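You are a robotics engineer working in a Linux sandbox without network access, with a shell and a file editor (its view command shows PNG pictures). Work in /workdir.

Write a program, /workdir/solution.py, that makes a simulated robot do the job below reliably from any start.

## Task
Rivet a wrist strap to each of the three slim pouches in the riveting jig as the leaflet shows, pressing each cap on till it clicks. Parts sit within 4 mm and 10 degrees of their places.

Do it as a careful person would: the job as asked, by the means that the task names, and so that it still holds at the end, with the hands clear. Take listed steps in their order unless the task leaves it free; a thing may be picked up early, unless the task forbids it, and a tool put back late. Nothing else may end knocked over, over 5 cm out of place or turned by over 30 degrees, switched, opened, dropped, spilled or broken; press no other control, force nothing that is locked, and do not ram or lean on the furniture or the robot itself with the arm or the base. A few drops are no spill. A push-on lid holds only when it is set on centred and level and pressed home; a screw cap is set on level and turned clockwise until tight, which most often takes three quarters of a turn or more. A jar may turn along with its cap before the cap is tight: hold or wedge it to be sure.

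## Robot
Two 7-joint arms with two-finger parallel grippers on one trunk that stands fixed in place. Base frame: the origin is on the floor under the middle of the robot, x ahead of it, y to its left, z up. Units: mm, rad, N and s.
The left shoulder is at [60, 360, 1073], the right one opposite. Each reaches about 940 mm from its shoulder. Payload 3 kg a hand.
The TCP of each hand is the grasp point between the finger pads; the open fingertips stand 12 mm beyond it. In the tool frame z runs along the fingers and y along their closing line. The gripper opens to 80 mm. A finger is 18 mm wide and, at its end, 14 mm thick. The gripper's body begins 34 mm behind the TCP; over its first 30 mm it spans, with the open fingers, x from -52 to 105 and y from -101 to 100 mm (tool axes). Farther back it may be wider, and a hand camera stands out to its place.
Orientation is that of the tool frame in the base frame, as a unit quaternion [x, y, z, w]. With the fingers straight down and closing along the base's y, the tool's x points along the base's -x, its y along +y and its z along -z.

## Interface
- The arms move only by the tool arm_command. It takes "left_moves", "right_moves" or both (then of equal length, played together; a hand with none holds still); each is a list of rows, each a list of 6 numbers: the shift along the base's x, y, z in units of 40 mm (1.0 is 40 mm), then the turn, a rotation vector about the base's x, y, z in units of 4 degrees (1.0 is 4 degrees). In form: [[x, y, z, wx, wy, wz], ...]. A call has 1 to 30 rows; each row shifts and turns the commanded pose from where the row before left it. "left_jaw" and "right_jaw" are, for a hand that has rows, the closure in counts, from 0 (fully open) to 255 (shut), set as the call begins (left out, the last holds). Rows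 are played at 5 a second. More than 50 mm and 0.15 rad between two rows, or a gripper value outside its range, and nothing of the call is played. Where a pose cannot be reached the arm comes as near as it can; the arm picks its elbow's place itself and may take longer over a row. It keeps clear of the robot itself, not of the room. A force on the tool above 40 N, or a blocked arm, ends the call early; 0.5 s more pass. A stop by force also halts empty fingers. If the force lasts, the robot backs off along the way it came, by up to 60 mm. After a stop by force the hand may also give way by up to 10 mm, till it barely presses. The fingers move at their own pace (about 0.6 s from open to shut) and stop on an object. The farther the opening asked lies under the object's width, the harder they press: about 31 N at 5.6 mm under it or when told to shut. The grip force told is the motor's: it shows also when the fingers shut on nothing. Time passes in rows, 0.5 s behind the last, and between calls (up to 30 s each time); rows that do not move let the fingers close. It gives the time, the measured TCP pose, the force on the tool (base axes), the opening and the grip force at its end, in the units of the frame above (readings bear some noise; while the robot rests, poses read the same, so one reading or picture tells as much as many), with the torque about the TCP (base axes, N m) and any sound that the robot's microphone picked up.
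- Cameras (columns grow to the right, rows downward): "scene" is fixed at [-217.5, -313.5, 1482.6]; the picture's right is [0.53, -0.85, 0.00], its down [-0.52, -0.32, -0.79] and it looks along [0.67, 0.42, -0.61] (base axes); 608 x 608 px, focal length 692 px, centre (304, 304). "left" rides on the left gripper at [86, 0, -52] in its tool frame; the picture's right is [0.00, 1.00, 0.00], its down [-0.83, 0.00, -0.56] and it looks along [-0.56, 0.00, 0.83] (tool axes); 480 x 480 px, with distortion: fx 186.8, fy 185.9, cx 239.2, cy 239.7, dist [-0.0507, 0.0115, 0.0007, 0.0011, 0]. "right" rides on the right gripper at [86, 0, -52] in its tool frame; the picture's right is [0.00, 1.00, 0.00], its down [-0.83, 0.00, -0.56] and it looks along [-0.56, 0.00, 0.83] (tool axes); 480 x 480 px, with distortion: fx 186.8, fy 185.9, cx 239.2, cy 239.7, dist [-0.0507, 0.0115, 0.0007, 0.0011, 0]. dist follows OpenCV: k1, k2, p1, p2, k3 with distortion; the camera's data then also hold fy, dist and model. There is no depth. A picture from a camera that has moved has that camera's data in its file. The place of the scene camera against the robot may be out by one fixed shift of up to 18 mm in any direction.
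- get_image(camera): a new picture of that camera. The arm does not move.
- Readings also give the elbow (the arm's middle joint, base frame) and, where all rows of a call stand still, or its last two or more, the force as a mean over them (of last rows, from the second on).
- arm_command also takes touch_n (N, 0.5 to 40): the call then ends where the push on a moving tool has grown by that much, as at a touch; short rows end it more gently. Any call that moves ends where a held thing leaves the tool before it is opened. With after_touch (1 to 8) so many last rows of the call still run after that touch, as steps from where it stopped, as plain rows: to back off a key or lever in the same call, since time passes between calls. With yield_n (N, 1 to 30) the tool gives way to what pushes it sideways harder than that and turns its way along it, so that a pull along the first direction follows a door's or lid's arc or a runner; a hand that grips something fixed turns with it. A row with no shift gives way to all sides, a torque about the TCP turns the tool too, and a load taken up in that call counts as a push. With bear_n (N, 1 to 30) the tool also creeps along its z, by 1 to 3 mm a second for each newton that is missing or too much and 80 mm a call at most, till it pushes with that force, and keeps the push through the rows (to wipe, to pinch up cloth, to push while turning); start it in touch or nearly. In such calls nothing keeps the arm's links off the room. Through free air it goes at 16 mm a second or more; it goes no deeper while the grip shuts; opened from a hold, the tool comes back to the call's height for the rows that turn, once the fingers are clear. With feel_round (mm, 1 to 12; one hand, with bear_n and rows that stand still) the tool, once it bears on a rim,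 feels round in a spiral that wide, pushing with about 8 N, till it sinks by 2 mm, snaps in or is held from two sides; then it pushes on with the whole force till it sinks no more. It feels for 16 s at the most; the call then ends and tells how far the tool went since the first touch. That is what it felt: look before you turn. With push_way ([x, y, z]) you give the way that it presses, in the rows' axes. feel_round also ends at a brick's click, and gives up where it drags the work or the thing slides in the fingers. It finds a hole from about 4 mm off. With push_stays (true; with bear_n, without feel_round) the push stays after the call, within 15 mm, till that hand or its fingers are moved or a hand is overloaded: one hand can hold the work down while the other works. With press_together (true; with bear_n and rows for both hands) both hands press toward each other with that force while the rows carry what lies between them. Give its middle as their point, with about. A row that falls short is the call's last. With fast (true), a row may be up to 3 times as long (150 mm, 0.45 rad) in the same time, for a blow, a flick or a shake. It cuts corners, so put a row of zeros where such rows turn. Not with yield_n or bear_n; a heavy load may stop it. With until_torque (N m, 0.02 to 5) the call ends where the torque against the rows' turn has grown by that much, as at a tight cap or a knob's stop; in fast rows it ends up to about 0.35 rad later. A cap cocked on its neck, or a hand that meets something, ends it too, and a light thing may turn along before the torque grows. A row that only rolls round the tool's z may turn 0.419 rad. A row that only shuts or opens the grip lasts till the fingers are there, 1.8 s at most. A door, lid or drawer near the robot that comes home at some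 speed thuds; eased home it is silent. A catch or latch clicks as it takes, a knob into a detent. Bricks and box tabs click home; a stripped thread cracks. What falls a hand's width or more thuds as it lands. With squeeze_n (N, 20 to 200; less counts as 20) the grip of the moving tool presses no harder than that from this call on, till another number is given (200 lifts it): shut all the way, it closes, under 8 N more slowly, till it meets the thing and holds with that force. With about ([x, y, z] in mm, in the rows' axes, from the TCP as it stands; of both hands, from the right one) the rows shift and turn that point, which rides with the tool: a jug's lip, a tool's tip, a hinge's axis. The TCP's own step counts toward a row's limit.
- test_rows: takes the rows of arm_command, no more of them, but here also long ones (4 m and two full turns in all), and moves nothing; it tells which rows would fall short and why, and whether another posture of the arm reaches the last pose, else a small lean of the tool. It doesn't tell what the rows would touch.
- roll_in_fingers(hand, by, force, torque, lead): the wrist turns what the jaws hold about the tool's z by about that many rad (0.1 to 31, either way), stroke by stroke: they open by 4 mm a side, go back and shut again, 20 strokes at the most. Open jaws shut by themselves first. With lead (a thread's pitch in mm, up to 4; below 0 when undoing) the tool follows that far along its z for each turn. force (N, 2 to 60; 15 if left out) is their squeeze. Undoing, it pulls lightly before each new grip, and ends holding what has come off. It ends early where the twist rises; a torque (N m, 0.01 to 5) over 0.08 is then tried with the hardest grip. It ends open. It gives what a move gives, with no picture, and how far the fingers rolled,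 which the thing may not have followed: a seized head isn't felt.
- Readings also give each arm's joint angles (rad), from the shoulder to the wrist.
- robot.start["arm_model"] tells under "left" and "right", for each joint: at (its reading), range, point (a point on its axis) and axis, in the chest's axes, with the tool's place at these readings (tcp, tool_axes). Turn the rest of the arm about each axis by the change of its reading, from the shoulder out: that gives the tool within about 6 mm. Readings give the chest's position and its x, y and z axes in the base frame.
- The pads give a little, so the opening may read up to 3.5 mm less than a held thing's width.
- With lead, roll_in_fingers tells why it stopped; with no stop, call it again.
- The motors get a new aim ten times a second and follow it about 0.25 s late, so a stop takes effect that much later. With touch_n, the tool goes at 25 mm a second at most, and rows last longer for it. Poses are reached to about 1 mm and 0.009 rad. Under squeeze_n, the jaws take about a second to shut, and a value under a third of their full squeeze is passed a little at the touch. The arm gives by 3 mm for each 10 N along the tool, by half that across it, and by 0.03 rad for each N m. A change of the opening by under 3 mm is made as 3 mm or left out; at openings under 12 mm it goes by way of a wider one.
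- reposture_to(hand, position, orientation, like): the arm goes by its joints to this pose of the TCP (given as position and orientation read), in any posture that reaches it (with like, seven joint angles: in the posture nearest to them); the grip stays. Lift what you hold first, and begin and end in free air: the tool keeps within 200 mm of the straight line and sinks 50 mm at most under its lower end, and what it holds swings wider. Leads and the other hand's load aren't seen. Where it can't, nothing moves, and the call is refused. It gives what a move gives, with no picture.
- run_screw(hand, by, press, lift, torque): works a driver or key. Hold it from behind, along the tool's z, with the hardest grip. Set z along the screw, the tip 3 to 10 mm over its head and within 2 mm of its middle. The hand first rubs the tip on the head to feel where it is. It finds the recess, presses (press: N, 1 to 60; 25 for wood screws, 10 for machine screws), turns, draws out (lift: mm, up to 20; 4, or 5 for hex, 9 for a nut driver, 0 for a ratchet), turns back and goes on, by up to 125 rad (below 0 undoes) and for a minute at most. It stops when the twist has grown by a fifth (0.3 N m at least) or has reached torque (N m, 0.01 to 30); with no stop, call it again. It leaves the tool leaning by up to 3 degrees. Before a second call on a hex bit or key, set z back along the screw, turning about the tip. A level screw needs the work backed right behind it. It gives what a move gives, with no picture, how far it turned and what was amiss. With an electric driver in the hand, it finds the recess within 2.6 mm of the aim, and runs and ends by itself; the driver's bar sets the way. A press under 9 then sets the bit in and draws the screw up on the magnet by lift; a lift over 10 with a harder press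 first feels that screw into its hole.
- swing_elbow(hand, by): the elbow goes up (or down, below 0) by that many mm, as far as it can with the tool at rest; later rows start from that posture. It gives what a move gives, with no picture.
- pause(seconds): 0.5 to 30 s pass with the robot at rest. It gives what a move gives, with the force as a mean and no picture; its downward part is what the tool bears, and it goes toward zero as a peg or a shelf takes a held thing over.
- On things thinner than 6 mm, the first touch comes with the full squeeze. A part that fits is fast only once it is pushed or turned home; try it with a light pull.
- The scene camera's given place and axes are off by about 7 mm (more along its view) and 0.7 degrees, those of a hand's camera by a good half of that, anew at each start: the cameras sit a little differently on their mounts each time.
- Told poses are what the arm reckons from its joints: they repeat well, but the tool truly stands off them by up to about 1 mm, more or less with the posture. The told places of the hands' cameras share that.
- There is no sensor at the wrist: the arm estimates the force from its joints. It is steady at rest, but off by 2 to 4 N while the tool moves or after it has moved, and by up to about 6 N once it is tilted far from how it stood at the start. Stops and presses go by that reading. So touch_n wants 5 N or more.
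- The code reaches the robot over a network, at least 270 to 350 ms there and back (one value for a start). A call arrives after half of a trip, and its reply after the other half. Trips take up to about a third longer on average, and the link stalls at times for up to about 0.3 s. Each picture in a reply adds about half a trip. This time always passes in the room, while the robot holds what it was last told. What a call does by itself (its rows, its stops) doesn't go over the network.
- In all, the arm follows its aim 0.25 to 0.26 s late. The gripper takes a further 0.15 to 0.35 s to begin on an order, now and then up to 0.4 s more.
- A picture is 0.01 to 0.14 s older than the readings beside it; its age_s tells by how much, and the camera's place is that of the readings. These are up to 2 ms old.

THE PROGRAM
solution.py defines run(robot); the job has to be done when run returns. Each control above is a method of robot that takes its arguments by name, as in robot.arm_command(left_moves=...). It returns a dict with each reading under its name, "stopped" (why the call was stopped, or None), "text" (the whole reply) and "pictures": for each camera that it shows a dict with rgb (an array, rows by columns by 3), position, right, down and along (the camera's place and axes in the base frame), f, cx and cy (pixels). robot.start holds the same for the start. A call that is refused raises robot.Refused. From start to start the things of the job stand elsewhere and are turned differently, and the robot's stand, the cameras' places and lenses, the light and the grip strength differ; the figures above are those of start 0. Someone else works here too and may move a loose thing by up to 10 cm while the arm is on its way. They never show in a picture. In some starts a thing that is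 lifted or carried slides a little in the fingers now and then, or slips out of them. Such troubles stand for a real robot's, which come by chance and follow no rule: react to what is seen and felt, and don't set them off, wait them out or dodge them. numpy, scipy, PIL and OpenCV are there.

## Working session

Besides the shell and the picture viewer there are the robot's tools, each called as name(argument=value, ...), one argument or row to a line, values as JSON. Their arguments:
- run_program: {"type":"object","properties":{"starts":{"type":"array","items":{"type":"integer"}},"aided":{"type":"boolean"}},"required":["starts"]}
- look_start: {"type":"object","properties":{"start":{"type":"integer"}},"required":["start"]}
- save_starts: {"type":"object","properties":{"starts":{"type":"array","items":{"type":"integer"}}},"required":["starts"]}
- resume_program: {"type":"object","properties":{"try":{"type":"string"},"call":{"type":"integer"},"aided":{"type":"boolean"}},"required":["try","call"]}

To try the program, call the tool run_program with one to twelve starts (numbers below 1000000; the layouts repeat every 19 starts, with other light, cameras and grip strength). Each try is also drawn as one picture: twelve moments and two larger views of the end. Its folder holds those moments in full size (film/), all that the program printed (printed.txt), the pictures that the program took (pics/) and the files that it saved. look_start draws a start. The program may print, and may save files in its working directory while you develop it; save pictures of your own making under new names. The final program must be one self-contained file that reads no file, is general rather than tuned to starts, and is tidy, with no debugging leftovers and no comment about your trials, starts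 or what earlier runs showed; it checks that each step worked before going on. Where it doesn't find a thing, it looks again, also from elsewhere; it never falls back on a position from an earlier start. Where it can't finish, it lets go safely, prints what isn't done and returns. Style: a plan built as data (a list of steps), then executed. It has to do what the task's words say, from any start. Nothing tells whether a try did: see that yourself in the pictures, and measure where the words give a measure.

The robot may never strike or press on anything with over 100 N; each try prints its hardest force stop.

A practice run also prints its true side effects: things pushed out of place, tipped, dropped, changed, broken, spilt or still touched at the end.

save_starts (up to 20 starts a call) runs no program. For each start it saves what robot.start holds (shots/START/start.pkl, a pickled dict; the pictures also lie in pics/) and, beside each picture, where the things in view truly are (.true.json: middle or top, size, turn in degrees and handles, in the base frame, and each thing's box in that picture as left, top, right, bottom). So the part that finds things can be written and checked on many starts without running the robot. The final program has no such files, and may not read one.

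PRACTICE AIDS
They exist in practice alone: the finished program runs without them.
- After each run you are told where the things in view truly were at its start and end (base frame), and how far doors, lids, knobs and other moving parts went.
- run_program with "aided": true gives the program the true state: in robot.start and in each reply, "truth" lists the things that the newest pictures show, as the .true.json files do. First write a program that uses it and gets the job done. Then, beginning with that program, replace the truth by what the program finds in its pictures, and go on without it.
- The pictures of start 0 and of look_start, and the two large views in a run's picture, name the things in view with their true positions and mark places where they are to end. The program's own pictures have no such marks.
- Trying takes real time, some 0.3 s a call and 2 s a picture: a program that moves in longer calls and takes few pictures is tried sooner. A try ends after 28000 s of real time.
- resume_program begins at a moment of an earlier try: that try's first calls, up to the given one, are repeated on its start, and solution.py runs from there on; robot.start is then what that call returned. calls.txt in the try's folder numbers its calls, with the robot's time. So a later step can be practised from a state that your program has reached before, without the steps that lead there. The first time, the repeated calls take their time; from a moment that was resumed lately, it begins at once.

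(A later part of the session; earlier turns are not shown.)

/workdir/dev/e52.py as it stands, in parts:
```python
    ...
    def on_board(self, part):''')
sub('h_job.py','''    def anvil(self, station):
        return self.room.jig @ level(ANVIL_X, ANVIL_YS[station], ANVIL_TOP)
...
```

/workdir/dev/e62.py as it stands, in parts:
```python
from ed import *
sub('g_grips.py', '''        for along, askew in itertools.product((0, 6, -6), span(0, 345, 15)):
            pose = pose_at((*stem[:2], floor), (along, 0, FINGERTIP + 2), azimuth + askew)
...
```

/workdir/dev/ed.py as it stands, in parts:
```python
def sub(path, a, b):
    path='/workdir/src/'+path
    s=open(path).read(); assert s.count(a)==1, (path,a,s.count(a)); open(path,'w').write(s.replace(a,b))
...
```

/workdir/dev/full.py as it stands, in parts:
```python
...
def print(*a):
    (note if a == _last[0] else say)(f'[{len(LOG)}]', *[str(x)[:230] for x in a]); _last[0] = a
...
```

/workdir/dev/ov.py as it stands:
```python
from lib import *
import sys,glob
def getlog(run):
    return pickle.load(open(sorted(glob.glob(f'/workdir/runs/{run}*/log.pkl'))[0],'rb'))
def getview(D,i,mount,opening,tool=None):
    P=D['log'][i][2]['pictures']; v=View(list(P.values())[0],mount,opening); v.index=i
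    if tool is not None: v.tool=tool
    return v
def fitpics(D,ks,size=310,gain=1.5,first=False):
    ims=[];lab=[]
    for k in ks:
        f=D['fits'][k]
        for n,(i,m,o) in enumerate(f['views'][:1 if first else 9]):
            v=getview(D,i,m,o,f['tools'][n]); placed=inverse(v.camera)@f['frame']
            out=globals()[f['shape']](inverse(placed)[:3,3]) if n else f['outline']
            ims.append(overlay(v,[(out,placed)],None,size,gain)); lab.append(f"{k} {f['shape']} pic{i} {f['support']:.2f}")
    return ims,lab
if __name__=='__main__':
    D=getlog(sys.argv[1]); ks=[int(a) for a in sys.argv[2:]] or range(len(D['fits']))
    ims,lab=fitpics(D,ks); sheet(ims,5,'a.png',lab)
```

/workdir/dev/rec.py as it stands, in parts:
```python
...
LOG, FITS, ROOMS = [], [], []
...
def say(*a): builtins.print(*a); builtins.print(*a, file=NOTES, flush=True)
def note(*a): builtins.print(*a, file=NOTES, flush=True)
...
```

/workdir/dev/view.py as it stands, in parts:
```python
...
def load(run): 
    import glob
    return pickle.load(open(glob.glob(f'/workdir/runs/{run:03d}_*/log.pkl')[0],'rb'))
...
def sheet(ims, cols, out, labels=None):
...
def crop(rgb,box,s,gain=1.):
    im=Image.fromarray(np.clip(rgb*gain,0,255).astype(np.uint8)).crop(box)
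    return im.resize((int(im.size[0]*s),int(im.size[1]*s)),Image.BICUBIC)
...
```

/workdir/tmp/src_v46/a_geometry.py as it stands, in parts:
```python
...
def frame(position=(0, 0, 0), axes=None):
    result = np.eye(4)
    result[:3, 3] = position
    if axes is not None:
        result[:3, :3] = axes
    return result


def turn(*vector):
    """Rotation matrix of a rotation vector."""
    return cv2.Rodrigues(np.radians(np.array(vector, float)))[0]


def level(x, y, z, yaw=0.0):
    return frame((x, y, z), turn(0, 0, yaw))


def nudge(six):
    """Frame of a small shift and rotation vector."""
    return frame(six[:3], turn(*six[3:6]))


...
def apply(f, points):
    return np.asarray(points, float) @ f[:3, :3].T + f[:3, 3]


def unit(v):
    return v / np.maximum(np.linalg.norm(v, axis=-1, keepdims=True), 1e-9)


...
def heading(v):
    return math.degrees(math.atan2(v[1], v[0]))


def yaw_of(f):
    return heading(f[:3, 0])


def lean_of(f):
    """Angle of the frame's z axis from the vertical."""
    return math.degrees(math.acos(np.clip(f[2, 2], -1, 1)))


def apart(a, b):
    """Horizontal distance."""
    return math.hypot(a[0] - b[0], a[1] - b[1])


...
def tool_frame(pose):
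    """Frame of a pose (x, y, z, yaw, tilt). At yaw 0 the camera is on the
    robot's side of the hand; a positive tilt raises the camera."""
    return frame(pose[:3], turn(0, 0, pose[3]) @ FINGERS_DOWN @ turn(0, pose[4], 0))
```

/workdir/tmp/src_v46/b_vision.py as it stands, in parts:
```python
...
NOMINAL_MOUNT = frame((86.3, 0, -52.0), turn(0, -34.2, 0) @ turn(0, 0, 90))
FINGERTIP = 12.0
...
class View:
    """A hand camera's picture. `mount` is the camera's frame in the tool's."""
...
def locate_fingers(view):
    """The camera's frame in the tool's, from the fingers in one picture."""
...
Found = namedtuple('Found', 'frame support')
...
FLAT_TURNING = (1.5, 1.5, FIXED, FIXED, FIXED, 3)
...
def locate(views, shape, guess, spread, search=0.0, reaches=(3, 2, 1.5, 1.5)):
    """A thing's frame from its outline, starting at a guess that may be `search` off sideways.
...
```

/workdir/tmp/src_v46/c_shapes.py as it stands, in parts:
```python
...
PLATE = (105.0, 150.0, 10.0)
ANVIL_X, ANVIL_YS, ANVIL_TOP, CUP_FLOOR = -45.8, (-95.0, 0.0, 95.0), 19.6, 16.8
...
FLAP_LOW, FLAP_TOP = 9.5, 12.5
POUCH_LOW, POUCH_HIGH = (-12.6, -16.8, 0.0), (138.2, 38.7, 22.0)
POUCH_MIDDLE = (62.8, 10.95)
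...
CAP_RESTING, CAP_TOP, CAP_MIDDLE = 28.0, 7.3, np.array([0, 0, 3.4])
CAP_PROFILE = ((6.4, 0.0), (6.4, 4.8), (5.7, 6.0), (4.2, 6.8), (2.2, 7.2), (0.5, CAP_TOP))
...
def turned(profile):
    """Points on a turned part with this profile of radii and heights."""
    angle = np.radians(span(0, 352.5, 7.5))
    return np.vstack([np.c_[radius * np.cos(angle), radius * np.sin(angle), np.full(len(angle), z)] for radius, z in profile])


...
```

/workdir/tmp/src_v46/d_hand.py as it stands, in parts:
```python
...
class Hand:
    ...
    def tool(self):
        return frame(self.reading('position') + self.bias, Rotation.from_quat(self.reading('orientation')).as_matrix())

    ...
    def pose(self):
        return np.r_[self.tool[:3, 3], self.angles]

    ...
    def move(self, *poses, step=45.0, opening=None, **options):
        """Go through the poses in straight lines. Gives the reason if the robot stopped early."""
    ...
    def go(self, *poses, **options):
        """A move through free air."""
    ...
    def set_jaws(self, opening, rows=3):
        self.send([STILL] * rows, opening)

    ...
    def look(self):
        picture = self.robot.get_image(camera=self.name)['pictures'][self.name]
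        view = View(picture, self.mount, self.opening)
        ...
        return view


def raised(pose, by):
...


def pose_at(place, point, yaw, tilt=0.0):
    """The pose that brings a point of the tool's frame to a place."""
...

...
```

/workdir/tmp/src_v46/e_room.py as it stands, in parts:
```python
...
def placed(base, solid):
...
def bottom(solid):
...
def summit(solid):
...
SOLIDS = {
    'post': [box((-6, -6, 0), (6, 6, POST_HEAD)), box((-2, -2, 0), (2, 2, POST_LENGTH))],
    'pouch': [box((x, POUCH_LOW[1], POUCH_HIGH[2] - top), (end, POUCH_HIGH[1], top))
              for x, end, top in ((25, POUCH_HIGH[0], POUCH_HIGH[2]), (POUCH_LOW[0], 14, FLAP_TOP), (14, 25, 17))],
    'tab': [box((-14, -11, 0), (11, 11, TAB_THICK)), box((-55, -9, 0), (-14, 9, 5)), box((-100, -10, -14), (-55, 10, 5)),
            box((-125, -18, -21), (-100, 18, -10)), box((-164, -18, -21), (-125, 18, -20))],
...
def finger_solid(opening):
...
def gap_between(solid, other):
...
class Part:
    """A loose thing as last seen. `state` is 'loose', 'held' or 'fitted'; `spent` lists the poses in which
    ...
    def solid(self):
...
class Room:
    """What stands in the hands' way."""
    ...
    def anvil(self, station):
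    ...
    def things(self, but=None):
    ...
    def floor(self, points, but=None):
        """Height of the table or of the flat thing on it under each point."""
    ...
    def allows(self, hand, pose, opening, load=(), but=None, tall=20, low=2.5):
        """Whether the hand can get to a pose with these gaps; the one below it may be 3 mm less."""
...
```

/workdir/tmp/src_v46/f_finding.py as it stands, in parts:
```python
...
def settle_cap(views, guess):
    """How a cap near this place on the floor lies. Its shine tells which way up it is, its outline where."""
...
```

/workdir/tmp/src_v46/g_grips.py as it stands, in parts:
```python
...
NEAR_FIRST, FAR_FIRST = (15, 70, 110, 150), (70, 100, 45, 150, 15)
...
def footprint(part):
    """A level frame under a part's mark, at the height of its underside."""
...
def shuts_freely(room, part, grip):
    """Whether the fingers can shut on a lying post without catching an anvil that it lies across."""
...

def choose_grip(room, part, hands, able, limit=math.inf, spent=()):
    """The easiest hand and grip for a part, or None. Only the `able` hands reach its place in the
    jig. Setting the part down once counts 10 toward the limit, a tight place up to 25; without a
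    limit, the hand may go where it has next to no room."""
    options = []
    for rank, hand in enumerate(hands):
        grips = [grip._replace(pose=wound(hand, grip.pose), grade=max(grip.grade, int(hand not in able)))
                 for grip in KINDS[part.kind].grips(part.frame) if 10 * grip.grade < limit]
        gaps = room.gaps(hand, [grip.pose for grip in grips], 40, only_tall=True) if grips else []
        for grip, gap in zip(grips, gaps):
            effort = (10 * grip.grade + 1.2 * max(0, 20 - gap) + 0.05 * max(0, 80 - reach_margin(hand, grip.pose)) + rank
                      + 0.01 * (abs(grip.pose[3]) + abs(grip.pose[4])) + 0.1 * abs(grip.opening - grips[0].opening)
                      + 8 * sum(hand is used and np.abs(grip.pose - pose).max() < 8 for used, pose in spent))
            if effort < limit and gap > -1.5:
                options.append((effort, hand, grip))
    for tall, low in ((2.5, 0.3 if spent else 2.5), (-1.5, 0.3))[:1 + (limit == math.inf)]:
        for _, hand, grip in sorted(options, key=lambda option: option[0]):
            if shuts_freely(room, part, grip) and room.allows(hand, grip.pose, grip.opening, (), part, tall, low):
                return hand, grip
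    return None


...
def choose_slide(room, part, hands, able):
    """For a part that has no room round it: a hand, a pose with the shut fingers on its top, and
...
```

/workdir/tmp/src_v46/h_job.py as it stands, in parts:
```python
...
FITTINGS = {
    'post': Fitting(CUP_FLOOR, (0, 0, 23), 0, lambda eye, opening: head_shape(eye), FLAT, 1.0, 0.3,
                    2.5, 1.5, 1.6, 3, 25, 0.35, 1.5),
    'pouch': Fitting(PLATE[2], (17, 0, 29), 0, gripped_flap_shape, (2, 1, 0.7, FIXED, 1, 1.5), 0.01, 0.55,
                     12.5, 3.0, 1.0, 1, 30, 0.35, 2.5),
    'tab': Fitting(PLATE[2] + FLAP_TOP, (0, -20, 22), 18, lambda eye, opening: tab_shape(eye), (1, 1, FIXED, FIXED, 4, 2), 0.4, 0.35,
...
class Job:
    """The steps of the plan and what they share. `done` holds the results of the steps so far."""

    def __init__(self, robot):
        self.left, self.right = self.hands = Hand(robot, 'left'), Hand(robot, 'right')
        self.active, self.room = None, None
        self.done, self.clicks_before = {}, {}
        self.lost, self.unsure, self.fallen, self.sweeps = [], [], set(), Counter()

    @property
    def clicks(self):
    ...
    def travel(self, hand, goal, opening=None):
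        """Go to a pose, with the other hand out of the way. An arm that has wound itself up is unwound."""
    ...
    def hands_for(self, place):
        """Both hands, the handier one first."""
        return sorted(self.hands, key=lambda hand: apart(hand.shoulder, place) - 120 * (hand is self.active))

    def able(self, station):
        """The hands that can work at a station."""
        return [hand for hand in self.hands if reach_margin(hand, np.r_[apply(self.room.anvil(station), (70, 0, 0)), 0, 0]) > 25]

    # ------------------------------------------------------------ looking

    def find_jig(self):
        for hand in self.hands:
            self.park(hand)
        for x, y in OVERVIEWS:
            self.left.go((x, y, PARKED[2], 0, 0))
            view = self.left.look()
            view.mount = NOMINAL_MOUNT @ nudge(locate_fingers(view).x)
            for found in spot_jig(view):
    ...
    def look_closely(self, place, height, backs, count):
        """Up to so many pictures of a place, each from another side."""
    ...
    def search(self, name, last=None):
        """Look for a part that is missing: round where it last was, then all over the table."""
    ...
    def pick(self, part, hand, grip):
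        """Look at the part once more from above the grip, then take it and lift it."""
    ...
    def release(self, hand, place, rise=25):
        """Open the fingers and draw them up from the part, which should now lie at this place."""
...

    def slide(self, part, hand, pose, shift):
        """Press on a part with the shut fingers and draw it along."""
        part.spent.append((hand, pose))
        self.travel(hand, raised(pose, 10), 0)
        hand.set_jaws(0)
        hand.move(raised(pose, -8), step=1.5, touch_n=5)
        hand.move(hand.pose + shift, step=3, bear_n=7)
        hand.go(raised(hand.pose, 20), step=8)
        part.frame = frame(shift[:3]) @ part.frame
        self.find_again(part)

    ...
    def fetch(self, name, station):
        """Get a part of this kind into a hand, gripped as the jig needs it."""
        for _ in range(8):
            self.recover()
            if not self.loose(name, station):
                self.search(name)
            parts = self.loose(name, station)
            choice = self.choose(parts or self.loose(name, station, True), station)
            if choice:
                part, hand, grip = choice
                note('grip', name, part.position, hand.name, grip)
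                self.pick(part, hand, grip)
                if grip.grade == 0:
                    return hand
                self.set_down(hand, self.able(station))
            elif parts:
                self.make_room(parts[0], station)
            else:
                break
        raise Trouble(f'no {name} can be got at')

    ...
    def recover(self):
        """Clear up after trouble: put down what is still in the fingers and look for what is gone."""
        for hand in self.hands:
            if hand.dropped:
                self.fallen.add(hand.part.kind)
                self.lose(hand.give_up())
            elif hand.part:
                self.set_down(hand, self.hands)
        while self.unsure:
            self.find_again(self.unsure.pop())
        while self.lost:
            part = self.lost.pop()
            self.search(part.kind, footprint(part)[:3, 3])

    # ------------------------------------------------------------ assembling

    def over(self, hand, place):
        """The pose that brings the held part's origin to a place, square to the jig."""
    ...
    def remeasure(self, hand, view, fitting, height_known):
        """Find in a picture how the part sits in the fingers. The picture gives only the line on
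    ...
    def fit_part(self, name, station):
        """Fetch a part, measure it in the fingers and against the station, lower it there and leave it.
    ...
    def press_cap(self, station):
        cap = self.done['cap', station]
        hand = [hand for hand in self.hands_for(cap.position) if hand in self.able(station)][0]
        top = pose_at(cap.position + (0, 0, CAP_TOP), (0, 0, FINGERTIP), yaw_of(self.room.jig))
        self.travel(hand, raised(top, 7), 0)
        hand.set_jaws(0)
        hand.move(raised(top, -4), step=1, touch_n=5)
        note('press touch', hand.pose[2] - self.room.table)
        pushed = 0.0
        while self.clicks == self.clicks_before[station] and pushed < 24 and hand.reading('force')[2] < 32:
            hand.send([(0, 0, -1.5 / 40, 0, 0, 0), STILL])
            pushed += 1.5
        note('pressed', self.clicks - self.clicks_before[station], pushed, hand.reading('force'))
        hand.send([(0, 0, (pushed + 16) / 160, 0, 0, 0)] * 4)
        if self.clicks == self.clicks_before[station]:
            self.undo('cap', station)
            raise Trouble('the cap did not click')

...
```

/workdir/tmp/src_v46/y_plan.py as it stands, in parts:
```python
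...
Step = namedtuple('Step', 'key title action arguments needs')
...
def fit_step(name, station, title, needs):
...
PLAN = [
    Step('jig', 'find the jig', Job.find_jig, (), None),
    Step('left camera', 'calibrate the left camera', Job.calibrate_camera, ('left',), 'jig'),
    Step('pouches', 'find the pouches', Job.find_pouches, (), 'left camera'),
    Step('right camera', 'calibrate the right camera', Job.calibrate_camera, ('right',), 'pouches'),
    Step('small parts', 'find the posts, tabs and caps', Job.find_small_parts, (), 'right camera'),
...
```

View /workdir/tmp/a.png

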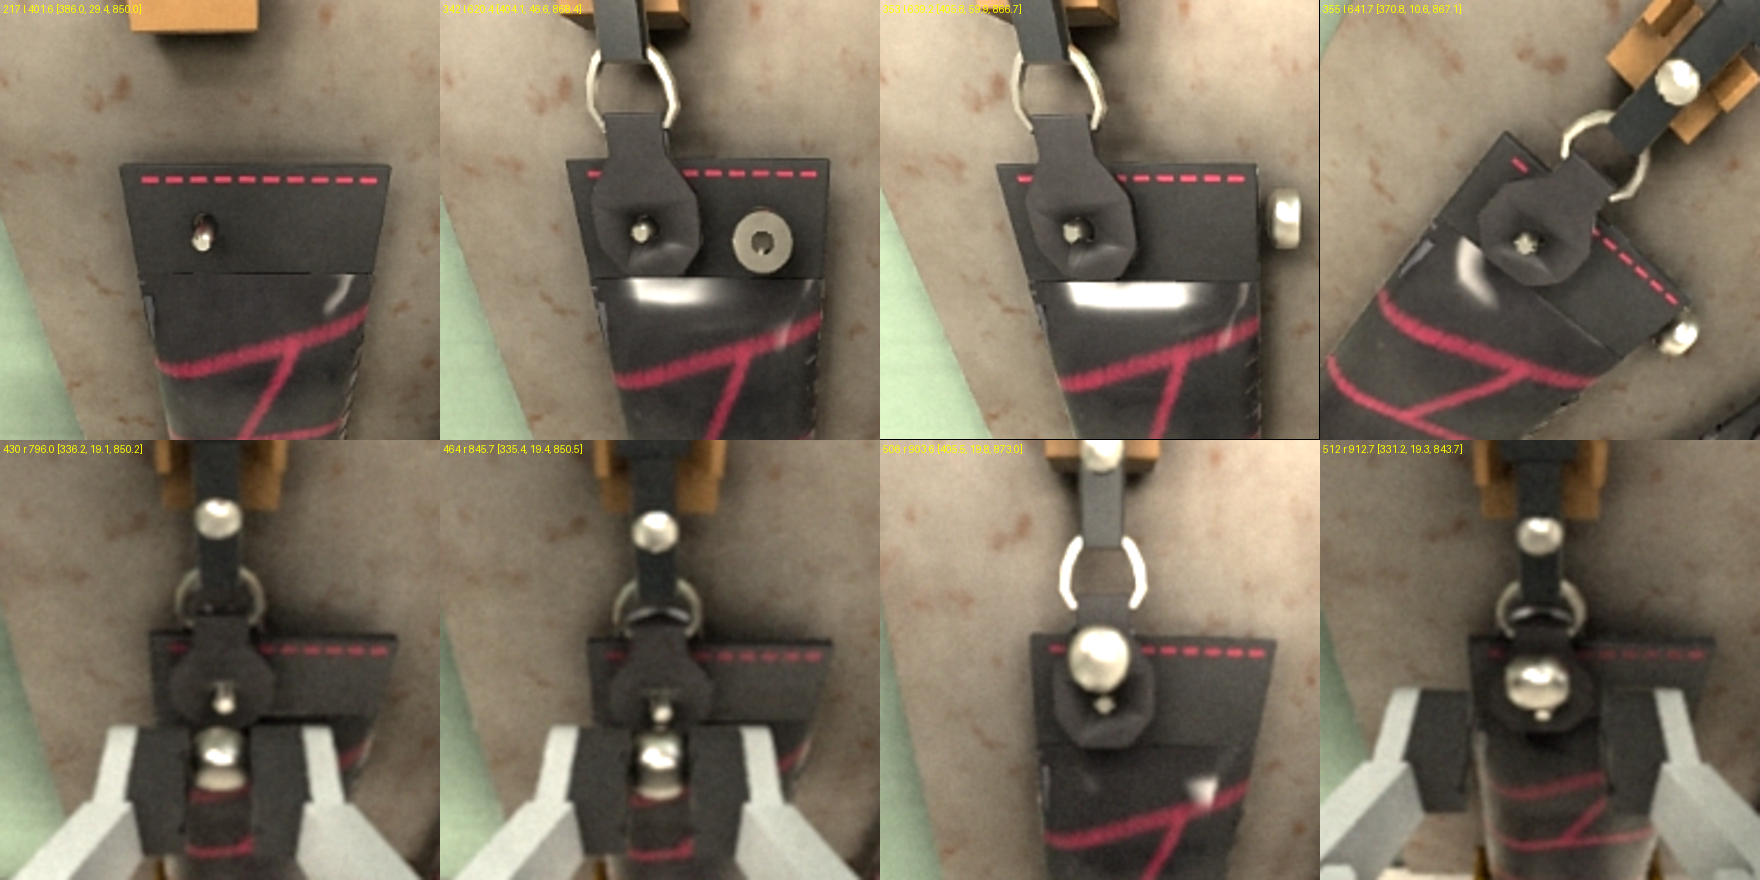

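```bash
cd /workdir/dev; cat > stn3.py <<'EOF'
import sys,glob,json,re
import numpy as np
from PIL import Image
from view import *
ims=[];lab=[]
for arg in sys.argv[1:]:
    run,P,want=arg.split(':'); P=np.array(P.split(','),float); want=[int(a) for a in want.split(',')]
    d=glob.glob('/workdir/runs/'+run)[0]
    calls=[l.split() for l in open(d+'/calls.txt') if 'get_image' in l]
    ps=sorted(glob.glob(d+'/pics/*_left.png')+glob.glob(d+'/pics/*_right.png'),key=lambda p:int(p.split('/')[-1].split('_')[0]))
    ps=ps[len(ps)-len(calls):]
    for p,c in zip(ps,calls):
        if int(c[0]) not in want: continue
        j=json.load(open(p[:-3]+'json')); q=np.array([j['right'],j['down'],j['along']])@(P-j['position'])
        x,y=q[:2]/q[2]; r=x*x+y*y; g=1+r*(j['dist'][0]+r*j['dist'][1]); u,v=x*g*j['f']+j['cx'],y*g*j['f']+j['cy']
        R=int(60*j['f']/np.linalg.norm(q)); ims.append(crop(np.array(Image.open(p).convert('RGB')),(int(u-R),int(v-R),int(u+R),int(v+R)),380/(2*R),1.7)); lab.append(f'{c[0]} {p.split("_")[-1][0]} {c[1]} {j["position"]}')
sheet(ims,4,'a.png',lab)
EOF
python stn3.py 048_start176:420,115,762:386 048_start176:420,20,762:430,357,359,386,395,370,409
```

```text
(no output)
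```

View /workdir/tmp/a.png

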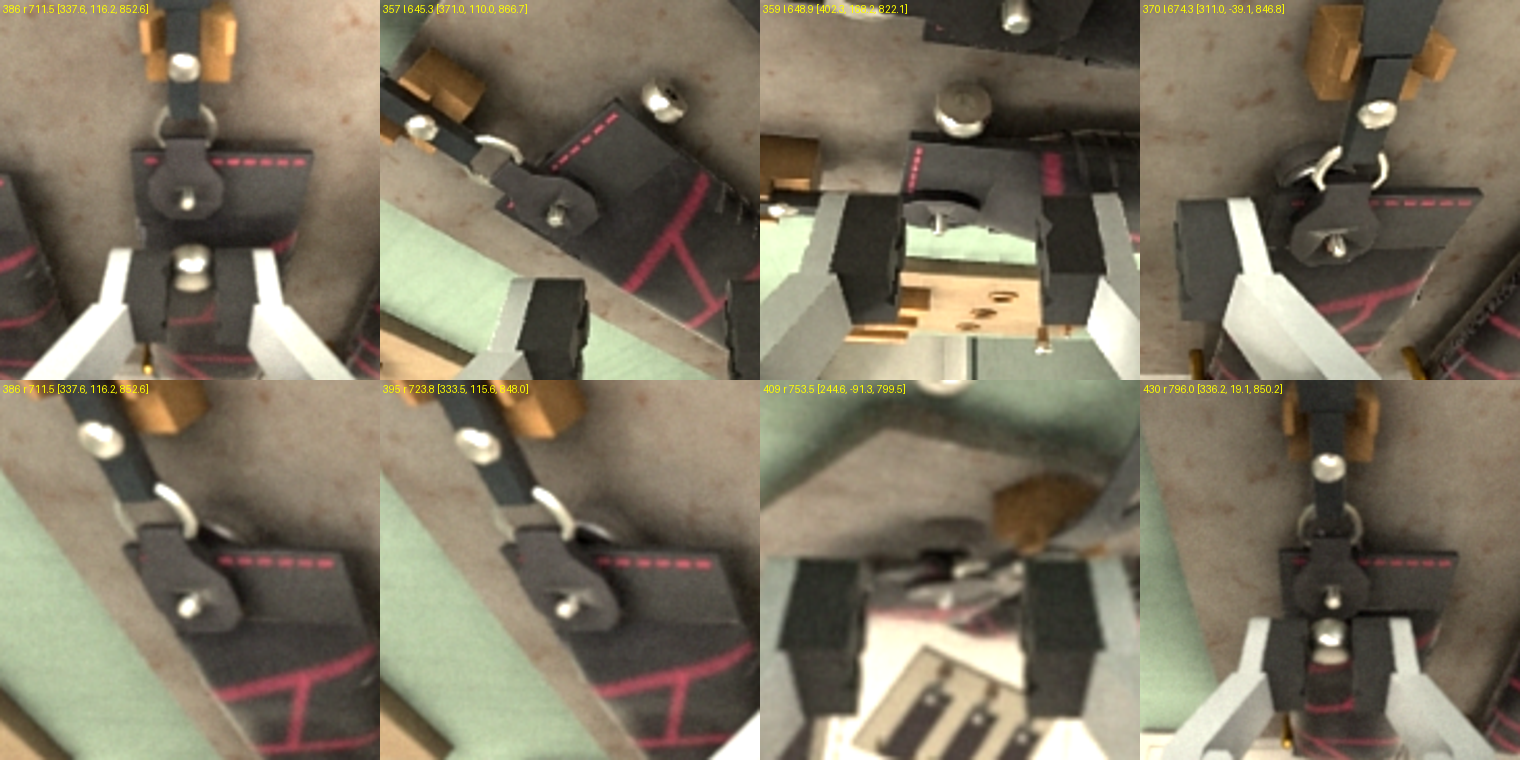

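```bash
cd /workdir/dev; cat > t137.py <<'EOF'
from ps import *
from multiprocessing import Pool
import time,sys
class H:
    def __init__(s,side): s.side=side; s.name='left' if side>0 else 'right'; s.shoulder=np.array([60,360*side,1073.]); s.pose=np.array([330,560*side,1000,0,0.])
L,R=H(1),H(-1)
def setup(jig):
    room=Room(level(*jig,740))
    for n in range(3):
        a=room.anvil(n)[:2,3]
        for k,z in (('post',CUP_FLOOR),('pouch',PLATE[2]),('tab',PLATE[2]+FLAP_TOP)):
            p=Part(k,level(*a,740+z)); p.state='fitted'; room.parts.append(p)
    return room
def judge(room,place):
    fitted=[b for p in room.parts if p.state=='fitted' for b in p.solid[:3] if summit([b])>apply(place,turned(CAP_PROFILE))[:,2].min()+2]
    part=Part('cap',place); room.parts.append(part)
    hands=sorted((L,R),key=lambda h:apart(h.shoulder,place[:3,3]))
    c=choose_grip(room,part,hands,hands)
    if c: out=('grip',c[1].pose[3:].round(),round(min(gap_between(placed(tool_frame(c[1].pose),finger_solid(o)),fitted) for o in (c[1].opening,c[1].width)),1))
    else:
        s=choose_slide(room,part,hands,hands); out=('slide',s[2][:2].round(),9) if s else ('none',0,9)
    room.parts.remove(part); return out
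def side(xy,az): return frame((*xy,756.4),turn(0,0,az)@turn(0,90,0))@frame((0,0,-3.4))
def one(seed):
    rng=np.random.default_rng(seed)
    room=setup((rng.choice([465,515,565,615]),rng.choice([65,115,165,215,265]))); a=room.anvil(rng.integers(3))[:3,3]
    while True:
        xy=a[:2]+(rng.uniform(-35,40),rng.uniform(-45,65)); k=seed%3
        place=[side(xy,rng.uniform(0,360)),level(*xy,750),frame((*xy,750+CAP_TOP),turn(180,0,0))][k]
        if gap_between(placed(level(0,0,1)@place,SOLIDS['cap']),[b for b in room.things() if summit([b])>751])>0 and room.floor(np.r_[xy,0])<751: break
    return (k,*judge(room,place))
if __name__=='__main__':
    room=setup((465,115))
    for x,y in itertools.product((414,417,420),(63,66)): print(x,y,judge(room,side((x,y),-90)))
    with Pool(2) as P: O=P.map(one,range(240))
    print(sorted(Counter((('side','upright','dome')[o[0]],o[1],'touches' if o[3]<1 else '') for o in O).items()))
EOF
python t137.py
```

```text
414 63 ('slide', array([ 8., 13.]), 9)
414 66 ('slide', array([13.,  7.]), 9)
417 63 ('slide', array([ 8., 13.]), 9)
417 66 ('slide', array([13.,  7.]), 9)
420 63 ('slide', array([ 8., 13.]), 9)
420 66 ('slide', array([13.,  7.]), 9)
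[(('dome', 'grip', ''), 44), (('dome', 'grip', 'touches'), 9), (('dome', 'none', ''), 13), (('dome', 'slide', ''), 14), (('side', 'grip', ''), 31), (('side', 'grip', 'touches'), 3), (('side', 'none', ''), 13), (('side', 'slide', ''), 33), (('upright', 'grip', ''), 59), (('upright', 'grip', 'touches'), 7), (('upright', 'none', ''), 9), (('upright', 'slide', ''), 5)]
```

```bash
cd /workdir/dev; cat > t138.py <<'EOF'
from t137 import *
import json
from PIL import Image
d='/workdir/runs/048_start176'
calls=[l.split() for l in open(d+'/calls.txt') if 'get_image' in l]
ps=sorted(glob.glob(d+'/pics/*_left.png')+glob.glob(d+'/pics/*_right.png'),key=lambda p:int(p.split('/')[-1].split('_')[0])); ps=ps[len(ps)-len(calls):]
def vw(c,o=30):
    p=ps[[int(k[0]) for k in calls].index(c)]; j=json.load(open(p[:-3]+'json')); j['rgb']=np.array(Image.open(p).convert('RGB'))
    v=View(j,NOMINAL_MOUNT,o); v.mount=NOMINAL_MOUNT@nudge(locate_fingers(v).x); return v
vs=[vw(c) for c in (353,355,357)]
f=settle_cap(vs,level(418,65,750)); print('cap',apply(f.frame,CAP_MIDDLE),lean_of(f.frame),heading(f.frame[:3,2]),f.support)
v=vw(359,24); print('hover tool',v.tool[:3,3],'yaw',heading(v.tool[:3,1])-90,'z axis',v.tool[:3,2])
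room=setup((465,115))
for dy in (-2,0,2,4): print(dy,judge(room,level(0,dy,0)@f.frame))
for c in (331,342,353,355,357,370,372,374):
    try: v=vw(c)
    except ValueError: continue
    g=locate([v],pouch_shape,level(419.2,20,750),FLAT_TURNING,10); print(c,g.frame[:3,3],round(yaw_of(g.frame),1),round(g.support,2))
EOF
python t138.py
```

```text
cap [419.77  65.92 753.82] 12.002478889955459 75.0738739680224 0.5827723127909592
hover tool [419.29  72.83 794.39] yaw -79.88070244440311 z axis [ 0.04 -0.26 -0.97]
-2 ('grip', array([-90., -15.]), np.float64(0.4))
0 ('grip', array([-90., -15.]), np.float64(2.9))
2 ('grip', array([-90., -15.]), np.float64(4.4))
4 ('grip', array([-80.,   0.]), np.float64(3.1))
331 [417.08  19.8  750.  ] -0.7 0.52
342 [417.3   20.48 750.  ] -0.4 0.59
353 [418.78  20.93 750.  ] -0.1 0.35
355 [419.04  22.69 750.  ] -0.1 0.39
357 [419.51  28.5  750.  ] 0.2 0.48
370 [427.66  11.54 750.  ] -0.0 0.46
372 [428.44  22.26 750.  ] -4.4 0.45
374 [412.03  20.64 750.  ] -0.2 0.39
```

```bash
cd /workdir/dev; cat > e63.py <<'EOF'
from ed import *
sub('g_grips.py', '''def choose_grip(room, part''', '''def spares_work(room, part, grip):
    """Whether the fingers, open and shut, keep off what already lies in the jig, also as they rise."""
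    higher = [piece for other in room.parts if other.state == 'fitted' and other.kind != 'post'
              for piece in other.solid[:3] if summit([piece]) > bottom(part.solid[:1]) + 4]
    fingers = finger_solid(grip.width) + finger_solid(grip.opening)
    return not higher or all(gap_between(placed(tool_frame(raised(grip.pose, rise)), fingers), higher) > 3 for rise in (0, 5, 10))


def choose_grip(room, part''')
sub('g_grips.py', '''            if shuts_freely(room, part, grip) and room.allows(hand, grip.pose, grip.opening, (), part, tall, low):
''', '''            careful = shuts_freely(room, part, grip) and (part.doubted or spares_work(room, part, grip))
            if careful and room.allows(hand, grip.pose, grip.opening, (), part, tall, low):
''')
sub('h_job.py', '''    """The steps of the plan and what they share. `done` holds the results of the steps so far."""
''', '''    """The steps of the plan and what they share. `done` holds the results of the steps so far;
    `disturbed` the stations beside whose pouch the fingers have been at work."""
''')
sub('h_job.py', '''        self.done, self.clicks_before = {}, {}
''', '''        self.done, self.clicks_before, self.disturbed = {}, {}, set()
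''')
sub('h_job.py', '''    def slide(self, part, hand, pose, shift):
        """Press on a part with the shut fingers and draw it along."""
        part.spent.append((hand, pose))
        self.travel(hand, raised(pose, 10), 0)
        hand.set_jaws(0)
        hand.move(raised(pose, -8), step=1.5, touch_n=5)
        hand.move(hand.pose + shift, step=3, bear_n=7)
        hand.go(raised(hand.pose, 20), step=8)
        part.frame''', '''    def drag(self, hand, pose, shift):
        """Press on something with the shut fingers and draw it along."""
        self.travel(hand, raised(pose, 10), 0)
        hand.set_jaws(0)
        hand.move(raised(pose, -8), step=1.5, touch_n=5)
        hand.move(hand.pose + shift, step=3, bear_n=7)
        hand.go(raised(hand.pose, 20), step=8)

    def disturb(self, part):
        """Note the stations whose pouch a loose part lies close to."""
        self.disturbed.update(station for station in range(len(ANVIL_YS)) if ('pouch', station) in self.done
                              and gap_between(part.solid[:1], self.done['pouch', station].solid) < 20)

    def reseat(self, station):
        """A pouch that was pushed has taken its post out of the cup. Draw it back till the post drops in."""
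        place = self.done['pouch', station].frame
        for _ in range(4):
            views = self.look_closely(place[:3, 3], 130, FAR_FIRST, 2)
            found = locate(views, pouch_shape, place, FLAT_TURNING, 12) if views else Found(place, 0)
            shift = np.r_[(place - found.frame)[:2, 3], 0, 0, 0]
            note('reseat', station, shift[:2], found.support)
            hand = self.worker(station)
            pose = pose_at(apply(found.frame, (34, POUCH_MIDDLE[1], POUCH_HIGH[2])), (0, 0, FINGERTIP), yaw_of(place))
            if found.support < 0.35 or np.linalg.norm(shift) < 2.2 or not self.room.allows(hand, pose, 0, tall=10, low=1):
                return
            self.drag(hand, pose, shift + 1.5 * unit(shift))

    def slide(self, part, hand, pose, shift):
        part.spent.append((hand, pose))
        self.disturb(part)
        self.drag(hand, pose, shift)
        part.frame''')
sub('h_job.py', '''                self.pick(part, hand, grip)
                if grip.grade == 0:
''', '''                self.disturb(part)
                self.pick(part, hand, grip)
                if grip.grade == 0 and not self.disturbed:
''')
sub('h_job.py', '''        """Clear up after trouble: put down what is still in the fingers and look for what is gone."""
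''', '''        """Clear up after trouble: put down what is still in the fingers, look for what is gone and check the jig."""
''')
sub('h_job.py', '''            self.search(part.kind, footprint(part)[:3, 3])
''', '''            self.search(part.kind, footprint(part)[:3, 3])
        while self.disturbed:
            self.reseat(self.disturbed.pop())
''')
sub('h_job.py', '''    # ------------------------------------------------------------ looking
''', '''    def worker(self, station):
        """The handiest of them."""
        return next(hand for hand in self.hands_for(self.room.anvil(station)[:3, 3]) if hand in self.able(station))

    # ------------------------------------------------------------ looking
''')
sub('h_job.py', '''        cap = self.done['cap', station]
        hand = [hand for hand in self.hands_for(cap.position) if hand in self.able(station)][0]
''', '''        cap, hand = self.done['cap', station], self.worker(station)
''')
EOF
python e63.py; python t137.py; python t138.py | sed -n 3,6p
cat > reseat.py <<'EOF'
# development only: builds a stack with its post on the anvil's rim, then lets the program reseat and rivet it
def truth_of(job, word, where):
    t = min(job.left.robot.things(word), key=lambda t: apart(t['centre'], where), default=None)
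    return t and (t['centre'], t['tilt'])
OFF = {2: (7.5, 0), 1: (5, 5.5), 0: (-2, -7.3)}
def build_off(job, n):
    hand = job.fetch('post', n)
    true = np.r_[job.room.anvil(n)[:2, 3], job.room.table + CUP_FLOOR]
    seat = true + (*OFF[n], 2.8)
    job.travel(hand, job.over(hand, seat + (0, 0, 20)))
    job.remeasure(hand, hand.look(), FITTINGS['post'], False)
    hand.move(job.over(hand, seat + (0, 0, 5)), job.over(hand, seat - (0, 0, 3)), step=1.2, touch_n=5)
    post = job.release(hand, level(*seat)); post.state = 'fitted'; job.done['post', n] = post
    global cup_is_empty
    keep, cup_is_empty = cup_is_empty, lambda *a: False
    anvil, job.room.anvil = job.room.anvil, lambda s: level(*OFF[n], 0) @ Room.anvil(job.room, s)
    table = {k: FITTINGS[k] for k in ('pouch', 'tab')}
    for k in table: FITTINGS[k] = table[k]._replace(seat=table[k].seat + 2.8 * (k == 'tab'), snug=4.5)
    try:
        job.done['pouch', n] = job.fit_part('pouch', n)
        job.done['tab', n] = job.fit_part('tab', n)
    finally:
        cup_is_empty = keep; del job.room.anvil; FITTINGS.update(table)
    for k, z in (('post', CUP_FLOOR), ('pouch', PLATE[2]), ('tab', PLATE[2] + FLAP_TOP)):
        job.done[k, n].frame = level(*true[:2], job.room.table + z)
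    say('built', len(LOG), true.round(), truth_of(job, 'post', true), truth_of(job, 'tab', true))
    job.disturbed.add(n)
def report(job, n):
    true = job.room.anvil(n)[:3, 3]
    job.look_closely(true, 130, FAR_FIRST, 1)
    say('now', len(LOG), truth_of(job, 'post', true), truth_of(job, 'tab', true), truth_of(job, 'cap', true))
PLAN[5:] = [s for n in (2, 1, 0) for s in (Step(('off', n), 'build off', build_off, (n,), 'small parts'), Step(('rep', n), 'report', report, (n,), ('off', n)),
    fit_step('cap', n, 'cap {}', ('rep', n)), Step(('rivet', n), 'press', Job.press_cap, (n,), ('cap', n)))]
TRIES = 1
LIMIT = 520
EOF
cat > notfinal.py <<'EOF'
_dev_run = run
def run(robot):
    _dev_run(robot)
    raise SystemError('test harness, not the final program')
EOF
cd ..; dev/mk.sh dev/full.py dev/reseat.py dev/notfinal.py
```

```text
414 63 ('slide', array([ 8., 13.]), 9)
414 66 ('slide', array([13.,  7.]), 9)
417 63 ('slide', array([ 8., 13.]), 9)
417 66 ('slide', array([13.,  7.]), 9)
420 63 ('slide', array([ 8., 13.]), 9)
420 66 ('slide', array([13.,  7.]), 9)
[(('dome', 'grip', ''), 39), (('dome', 'none', ''), 13), (('dome', 'slide', ''), 28), (('side', 'grip', ''), 20), (('side', 'none', ''), 15), (('side', 'slide', ''), 45), (('upright', 'grip', ''), 59), (('upright', 'none', ''), 12), (('upright', 'slide', ''), 9)]
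-2 ('slide', array([ 8., 13.]), 9)
0 ('slide', array([13.,  7.]), 9)
2 ('grip', array([-90., -15.]), np.float64(4.4))
4 ('grip', array([-80.,   0.]), np.float64(3.1))
2341 solution.py
```

run_program(
  starts=[1,3,13],
  aided=true,
)

```text
start 1: the program crashed; ended at 587 s after 322 calls; force stops 0; side effects: none; picture: runs/049_start1/film.png
truly, at the start (base frame, mm): rivet post middle [650.0, -149.0, 747.0], turned -57.0 degrees; slim pouch middle [415.0, 443.0, 751.0], turned 172.0 degrees; short strap tab middle [406.0, -29.0, 763.0], turned -180.0 degrees; rivet post middle [314.0, 167.0, 747.0], turned 14.0 degrees; slim pouch middle [513.0, 532.0, 751.0], turned -179.0 degrees; short strap tab middle [406.0, -79.0, 763.0], turned -180.0 degrees; rivet post middle [488.0, -233.0, 747.0], turned 4.0 degrees; slim pouch middle [399.0, 722.0, 751.0], turned -176.0 degrees; short strap tab middle [406.0, -129.0, 763.0], turned -180.0 degrees; rivet cap middle [524.0, -29.0, 763.0], turned -90.0 degrees; rivet cap middle [524.0, -79.0, 763.0], turned -90.0 degrees; rivet cap middle [524.0, -129.0, 763.0], turned -90.0 degrees; strap leaflet middle [634.0, 215.0, 888.0], turned -90.0 degrees; riveting jig middle [465.0, 215.0, 754.0], turned -90.0 degrees; rivet board middle [462.0, -79.0, 751.0], turned -90.0 degrees; short wrist strap middle [316.0, -129.0, 751.0]
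truly, at the end (base frame, mm): rivet post middle [419.0, 112.0, 767.0], turned -132.0 degrees; slim pouch middle [491.0, 318.0, 762.0], turned -179.0 degrees; short strap tab middle [407.0, 306.0, 768.0], turned 177.0 degrees; slim pouch middle [483.0, 225.0, 761.0], turned 179.0 degrees; short strap tab middle [398.0, 216.0, 765.0], turned 179.0 degrees; slim pouch middle [493.0, 127.0, 767.0], turned -177.0 degrees; short strap tab middle [406.0, -129.0, 763.0], turned -180.0 degrees; rivet cap middle [420.0, 215.0, 770.0], turned -94.0 degrees; rivet cap middle [524.0, -79.0, 763.0], turned -90.0 degrees; rivet cap middle [524.0, -129.0, 763.0], turned -90.0 degrees; riveting jig middle [465.0, 215.0, 754.0], turned -90.0 degrees; short wrist strap middle [308.0, 218.0, 752.0]; strap leaflet middle [634.0, 215.0, 888.0], turned -90.0 degrees; rivet board middle [462.0, -79.0, 751.0], turned -90.0 degrees; short wrist strap middle [318.0, 310.0, 751.0]
built 96 [419. 310. 757.] ([427.0, 310.0, 767.0], 1) ([405.0, 310.0, 768.0], 4)
now 102 ([427.0, 310.0, 767.0], 1) ([405.0, 310.0, 768.0], 4) ([524.0, -29.0, 763.0], 0)
[155] cap left: the cap does not lie in its place
built 202 [419. 215. 757.] ([427.0, 222.0, 767.0], 1) ([405.0, 221.0, 769.0], 3)
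now 217 ([420.0, 215.0, 764.0], 0) ([398.0, 215.0, 765.0], 0) ([415.0, 307.0, 773.0], 4)
[320] build off: the pouch has slid in the fingers
[323] Not done: cap left; press; build off; report; cap right; press
calls 323 pictures 75 sim 586.4 real 574
Traceback (most recent call last):
  File "solution.py", line 2341, in run
    raise SystemError('test harness, not the final program')
SystemError: test harness, not the final program

start 3: the program crashed; ended at 748 s after 430 calls; force stops 1, the hardest at 40 N; side effects: none; picture: runs/049_start3/film.png
truly, at the start (base frame, mm): rivet post middle [623.0, -243.0, 747.0], turned 28.0 degrees; slim pouch middle [389.0, 336.0, 751.0], turned 169.0 degrees; short strap tab middle [434.0, -140.0, 763.0], turned -180.0 degrees; rivet post middle [277.0, -197.0, 747.0], turned -164.0 degrees; slim pouch middle [536.0, 443.0, 751.0], turned 165.0 degrees; short strap tab middle [434.0, -190.0, 763.0], turned -180.0 degrees; rivet post middle [482.0, -65.0, 747.0], turned -164.0 degrees; slim pouch middle [449.0, 597.0, 751.0], turned -164.0 degrees; short strap tab middle [434.0, -240.0, 763.0], turned -180.0 degrees; rivet cap middle [552.0, -140.0, 763.0], turned -90.0 degrees; rivet cap middle [552.0, -190.0, 763.0], turned -90.0 degrees; rivet cap middle [552.0, -240.0, 763.0], turned -90.0 degrees; strap leaflet middle [634.0, 115.0, 888.0], turned -90.0 degrees; riveting jig middle [465.0, 115.0, 754.0], turned -90.0 degrees; rivet board middle [490.0, -190.0, 751.0], turned -90.0 degrees; short wrist strap middle [344.0, -140.0, 751.0]
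truly, at the end (base frame, mm): rivet post middle [418.0, 12.0, 767.0], turned 21.0 degrees; slim pouch middle [497.0, 221.0, 761.0], turned 178.0 degrees; short strap tab middle [412.0, 213.0, 765.0], turned -178.0 degrees; rivet post middle [424.0, 121.0, 767.0], turned -164.0 degrees; slim pouch middle [587.0, 377.0, 751.0], turned 165.0 degrees; short strap tab middle [396.0, 13.0, 770.0], turned 177.0 degrees; slim pouch middle [480.0, 26.0, 762.0], turned -177.0 degrees; rivet cap middle [421.0, 210.0, 770.0], turned -92.0 degrees; rivet cap middle [409.0, 36.0, 769.0], turned 141.0 degrees; rivet cap middle [553.0, -237.0, 763.0], turned -89.0 degrees; short wrist strap middle [307.0, 15.0, 755.0]; riveting jig middle [465.0, 115.0, 754.0], turned -90.0 degrees; short wrist strap middle [323.0, 209.0, 752.0]; strap leaflet middle [634.0, 115.0, 888.0], turned -90.0 degrees; rivet board middle [490.0, -189.0, 751.0], turned -89.0 degrees; short wrist strap middle [345.0, -240.0, 751.0]
built 98 [419. 210. 757.] ([428.0, 211.0, 767.0], 1) ([405.0, 211.0, 768.0], 4)
now 105 ([428.0, 211.0, 767.0], 1) ([405.0, 211.0, 768.0], 4) None
[199] press: the cap did not click
[257] build off: a pouch was no longer where it had been
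built 315 [419.  20. 757.] ([419.0, 14.0, 767.0], 0) ([396.0, 14.0, 770.0], 6)
now 321 ([419.0, 14.0, 767.0], 0) ([396.0, 14.0, 770.0], 6) ([421.0, 210.0, 770.0], 0)
[428] cap right: the cap does not go into its place
[431] Not done: press; build off; report; cap middle; press; cap right; press
calls 431 pictures 81 sim 748.1 real 813
Traceback (most recent call last):
  File "solution.py", line 2341, in run
    raise SystemError('test harness, not the final program')
SystemError: test harness, not the final program

start 13: the program crashed; ended at 864 s after 483 calls; force stops 0; side effects: none; picture: runs/049_start13/film.png
truly, at the start (base frame, mm): rivet post middle [387.0, -340.0, 747.0], turned -50.0 degrees; slim pouch middle [481.0, 300.0, 751.0], turned -170.0 degrees; short strap tab middle [484.0, -190.0, 763.0], turned -180.0 degrees; rivet post middle [622.0, -383.0, 747.0], turned 11.0 degrees; slim pouch middle [496.0, 404.0, 751.0], turned 171.0 degrees; short strap tab middle [484.0, -240.0, 763.0], turned -180.0 degrees; rivet post middle [346.0, 45.0, 747.0], turned 59.0 degrees; slim pouch middle [628.0, 534.0, 751.0], turned -10.0 degrees; short strap tab middle [484.0, -290.0, 763.0], turned -180.0 degrees; rivet cap middle [602.0, -190.0, 763.0], turned -90.0 degrees; rivet cap middle [602.0, -240.0, 763.0], turned -90.0 degrees; rivet cap middle [602.0, -290.0, 763.0], turned -90.0 degrees; strap leaflet middle [685.0, 65.0, 888.0], turned -90.0 degrees; short wrist strap middle [394.0, -290.0, 751.0]; riveting jig middle [515.0, 65.0, 754.0], turned -90.0 degrees; short wrist strap middle [394.0, -240.0, 751.0]
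truly, at the end (base frame, mm): rivet post middle [469.0, 65.0, 764.0], turned -46.0 degrees; slim pouch middle [544.0, 172.0, 762.0], turned 179.0 degrees; short strap tab middle [459.0, 163.0, 768.0], turned -179.0 degrees; rivet post middle [468.0, -41.0, 767.0], turned 13.0 degrees; slim pouch middle [531.0, 76.0, 761.0], turned -180.0 degrees; short strap tab middle [447.0, 66.0, 765.0], turned 178.0 degrees; rivet post middle [482.0, 163.0, 767.0], turned 50.0 degrees; slim pouch middle [530.0, -25.0, 762.0], turned -175.0 degrees; short strap tab middle [446.0, -39.0, 769.0], turned 175.0 degrees; rivet cap middle [464.0, -29.0, 772.0], turned -96.0 degrees; rivet cap middle [602.0, -240.0, 763.0], turned -90.0 degrees; rivet cap middle [602.0, -290.0, 763.0], turned -90.0 degrees; short wrist strap middle [357.0, -32.0, 755.0]; riveting jig middle [515.0, 65.0, 754.0], turned -90.0 degrees; short wrist strap middle [358.0, 69.0, 752.0]; short wrist strap middle [370.0, 162.0, 751.0]
built 100 [470. 161. 757.] ([479.0, 160.0, 767.0], 1) ([456.0, 161.0, 768.0], 4)
now 107 ([479.0, 160.0, 767.0], 1) ([456.0, 161.0, 768.0], 4) ([602.0, -190.0, 763.0], 0)
[150] cap left: the cap does not sit in the fingers as it should
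built 211 [470.  66. 757.] ([476.0, 69.0, 767.0], 1) ([454.0, 70.0, 769.0], 3)
now 217 ([476.0, 69.0, 767.0], 1) ([454.0, 70.0, 769.0], 3) ([446.0, 256.0, 744.0], 0)
[272] cap middle: the cap does not lie in its place
built 335 [470. -29. 757.] ([469.0, -40.0, 767.0], 1) ([446.0, -38.0, 770.0], 8)
now 341 ([469.0, -40.0, 767.0], 1) ([446.0, -38.0, 770.0], 8) ([467.0, 66.0, 774.0], 2)
[481] cap right: the cap does not go into its place
[484] Not done: cap left; press; cap middle; press; cap right; press
calls 484 pictures 90 sim 864.1 real 939
Traceback (most recent call last):
  File "solution.py", line 2341, in run
    raise SystemError('test harness, not the final program')
SystemError: test harness, not the final program
```

```bash
cd /workdir; cp tmp/final_v46.py solution.py; for d in runs/049_*; do echo $d; grep -h "^reseat\|^built\|^now\|^pressed\|^\[" $d/notes.txt | cut -c1-200; done
```

```text
runs/049_start1
built 96 [419. 310. 757.] ([427.0, 310.0, 767.0], 1) ([405.0, 310.0, 768.0], 4)
reseat 2 [-11.95  -3.72] 0.33960537210423375
now 102 ([427.0, 310.0, 767.0], 1) ([405.0, 310.0, 768.0], 4) ([524.0, -29.0, 763.0], 0)
[155] cap left: the cap does not lie in its place
built 202 [419. 215. 757.] ([427.0, 222.0, 767.0], 1) ([405.0, 221.0, 769.0], 3)
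reseat 1 [-8.21 -5.71] 0.4374280075239138
reseat 1 [ 0.46 -0.62] 0.43584547319616634
now 217 ([420.0, 215.0, 764.0], 0) ([398.0, 215.0, 765.0], 0) ([415.0, 307.0, 773.0], 4)
reseat 2 [-9.35  3.61] 0.2945980586288143
pressed 1 6.0 [-1.2 -0.9 14.2]
[320] build off: the pouch has slid in the fingers
[323] Not done: cap left; press; build off; report; cap right; press
runs/049_start13
built 100 [470. 161. 757.] ([479.0, 160.0, 767.0], 1) ([456.0, 161.0, 768.0], 4)
reseat 2 [-9.22 -1.43] 0.32764299175739614
now 107 ([479.0, 160.0, 767.0], 1) ([456.0, 161.0, 768.0], 4) ([602.0, -190.0, 763.0], 0)
[150] cap left: the cap does not sit in the fingers as it should
built 211 [470.  66. 757.] ([476.0, 69.0, 767.0], 1) ([454.0, 70.0, 769.0], 3)
reseat 1 [-5.86 -4.  ] 0.31803963773622473
now 217 ([476.0, 69.0, 767.0], 1) ([454.0, 70.0, 769.0], 3) ([446.0, 256.0, 744.0], 0)
[272] cap middle: the cap does not lie in its place
built 335 [470. -29. 757.] ([469.0, -40.0, 767.0], 1) ([446.0, -38.0, 770.0], 8)
reseat 0 [-1.11  8.67] 0.3276707685867849
now 341 ([469.0, -40.0, 767.0], 1) ([446.0, -38.0, 770.0], 8) ([467.0, 66.0, 774.0], 2)
reseat 1 [-12.17  -1.89] 0.3739736482423363
reseat 1 [ 1.78 -0.18] 0.5251197908458365
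[481] cap right: the cap does not go into its place
[484] Not done: cap left; press; cap middle; press; cap right; press
runs/049_start3
built 98 [419. 210. 757.] ([428.0, 211.0, 767.0], 1) ([405.0, 211.0, 768.0], 4)
reseat 2 [-11.53  -2.6 ] 0.33022312200145854
now 105 ([428.0, 211.0, 767.0], 1) ([405.0, 211.0, 768.0], 4) None
pressed 0 10.5 [-5.4  3.1 34.2]
[199] press: the cap did not click
reseat 2 [-12.7   -3.25] 0.32308400242469554
[257] build off: a pouch was no longer where it had been
built 315 [419.  20. 757.] ([419.0, 14.0, 767.0], 0) ([396.0, 14.0, 770.0], 6)
reseat 0 [-5.49  6.8 ] 0.23029538428453145
now 321 ([419.0, 14.0, 767.0], 0) ([396.0, 14.0, 770.0], 6) ([421.0, 210.0, 770.0], 0)
[428] cap right: the cap does not go into its place
[431] Not done: press; build off; report; cap middle; press; cap right; press
```

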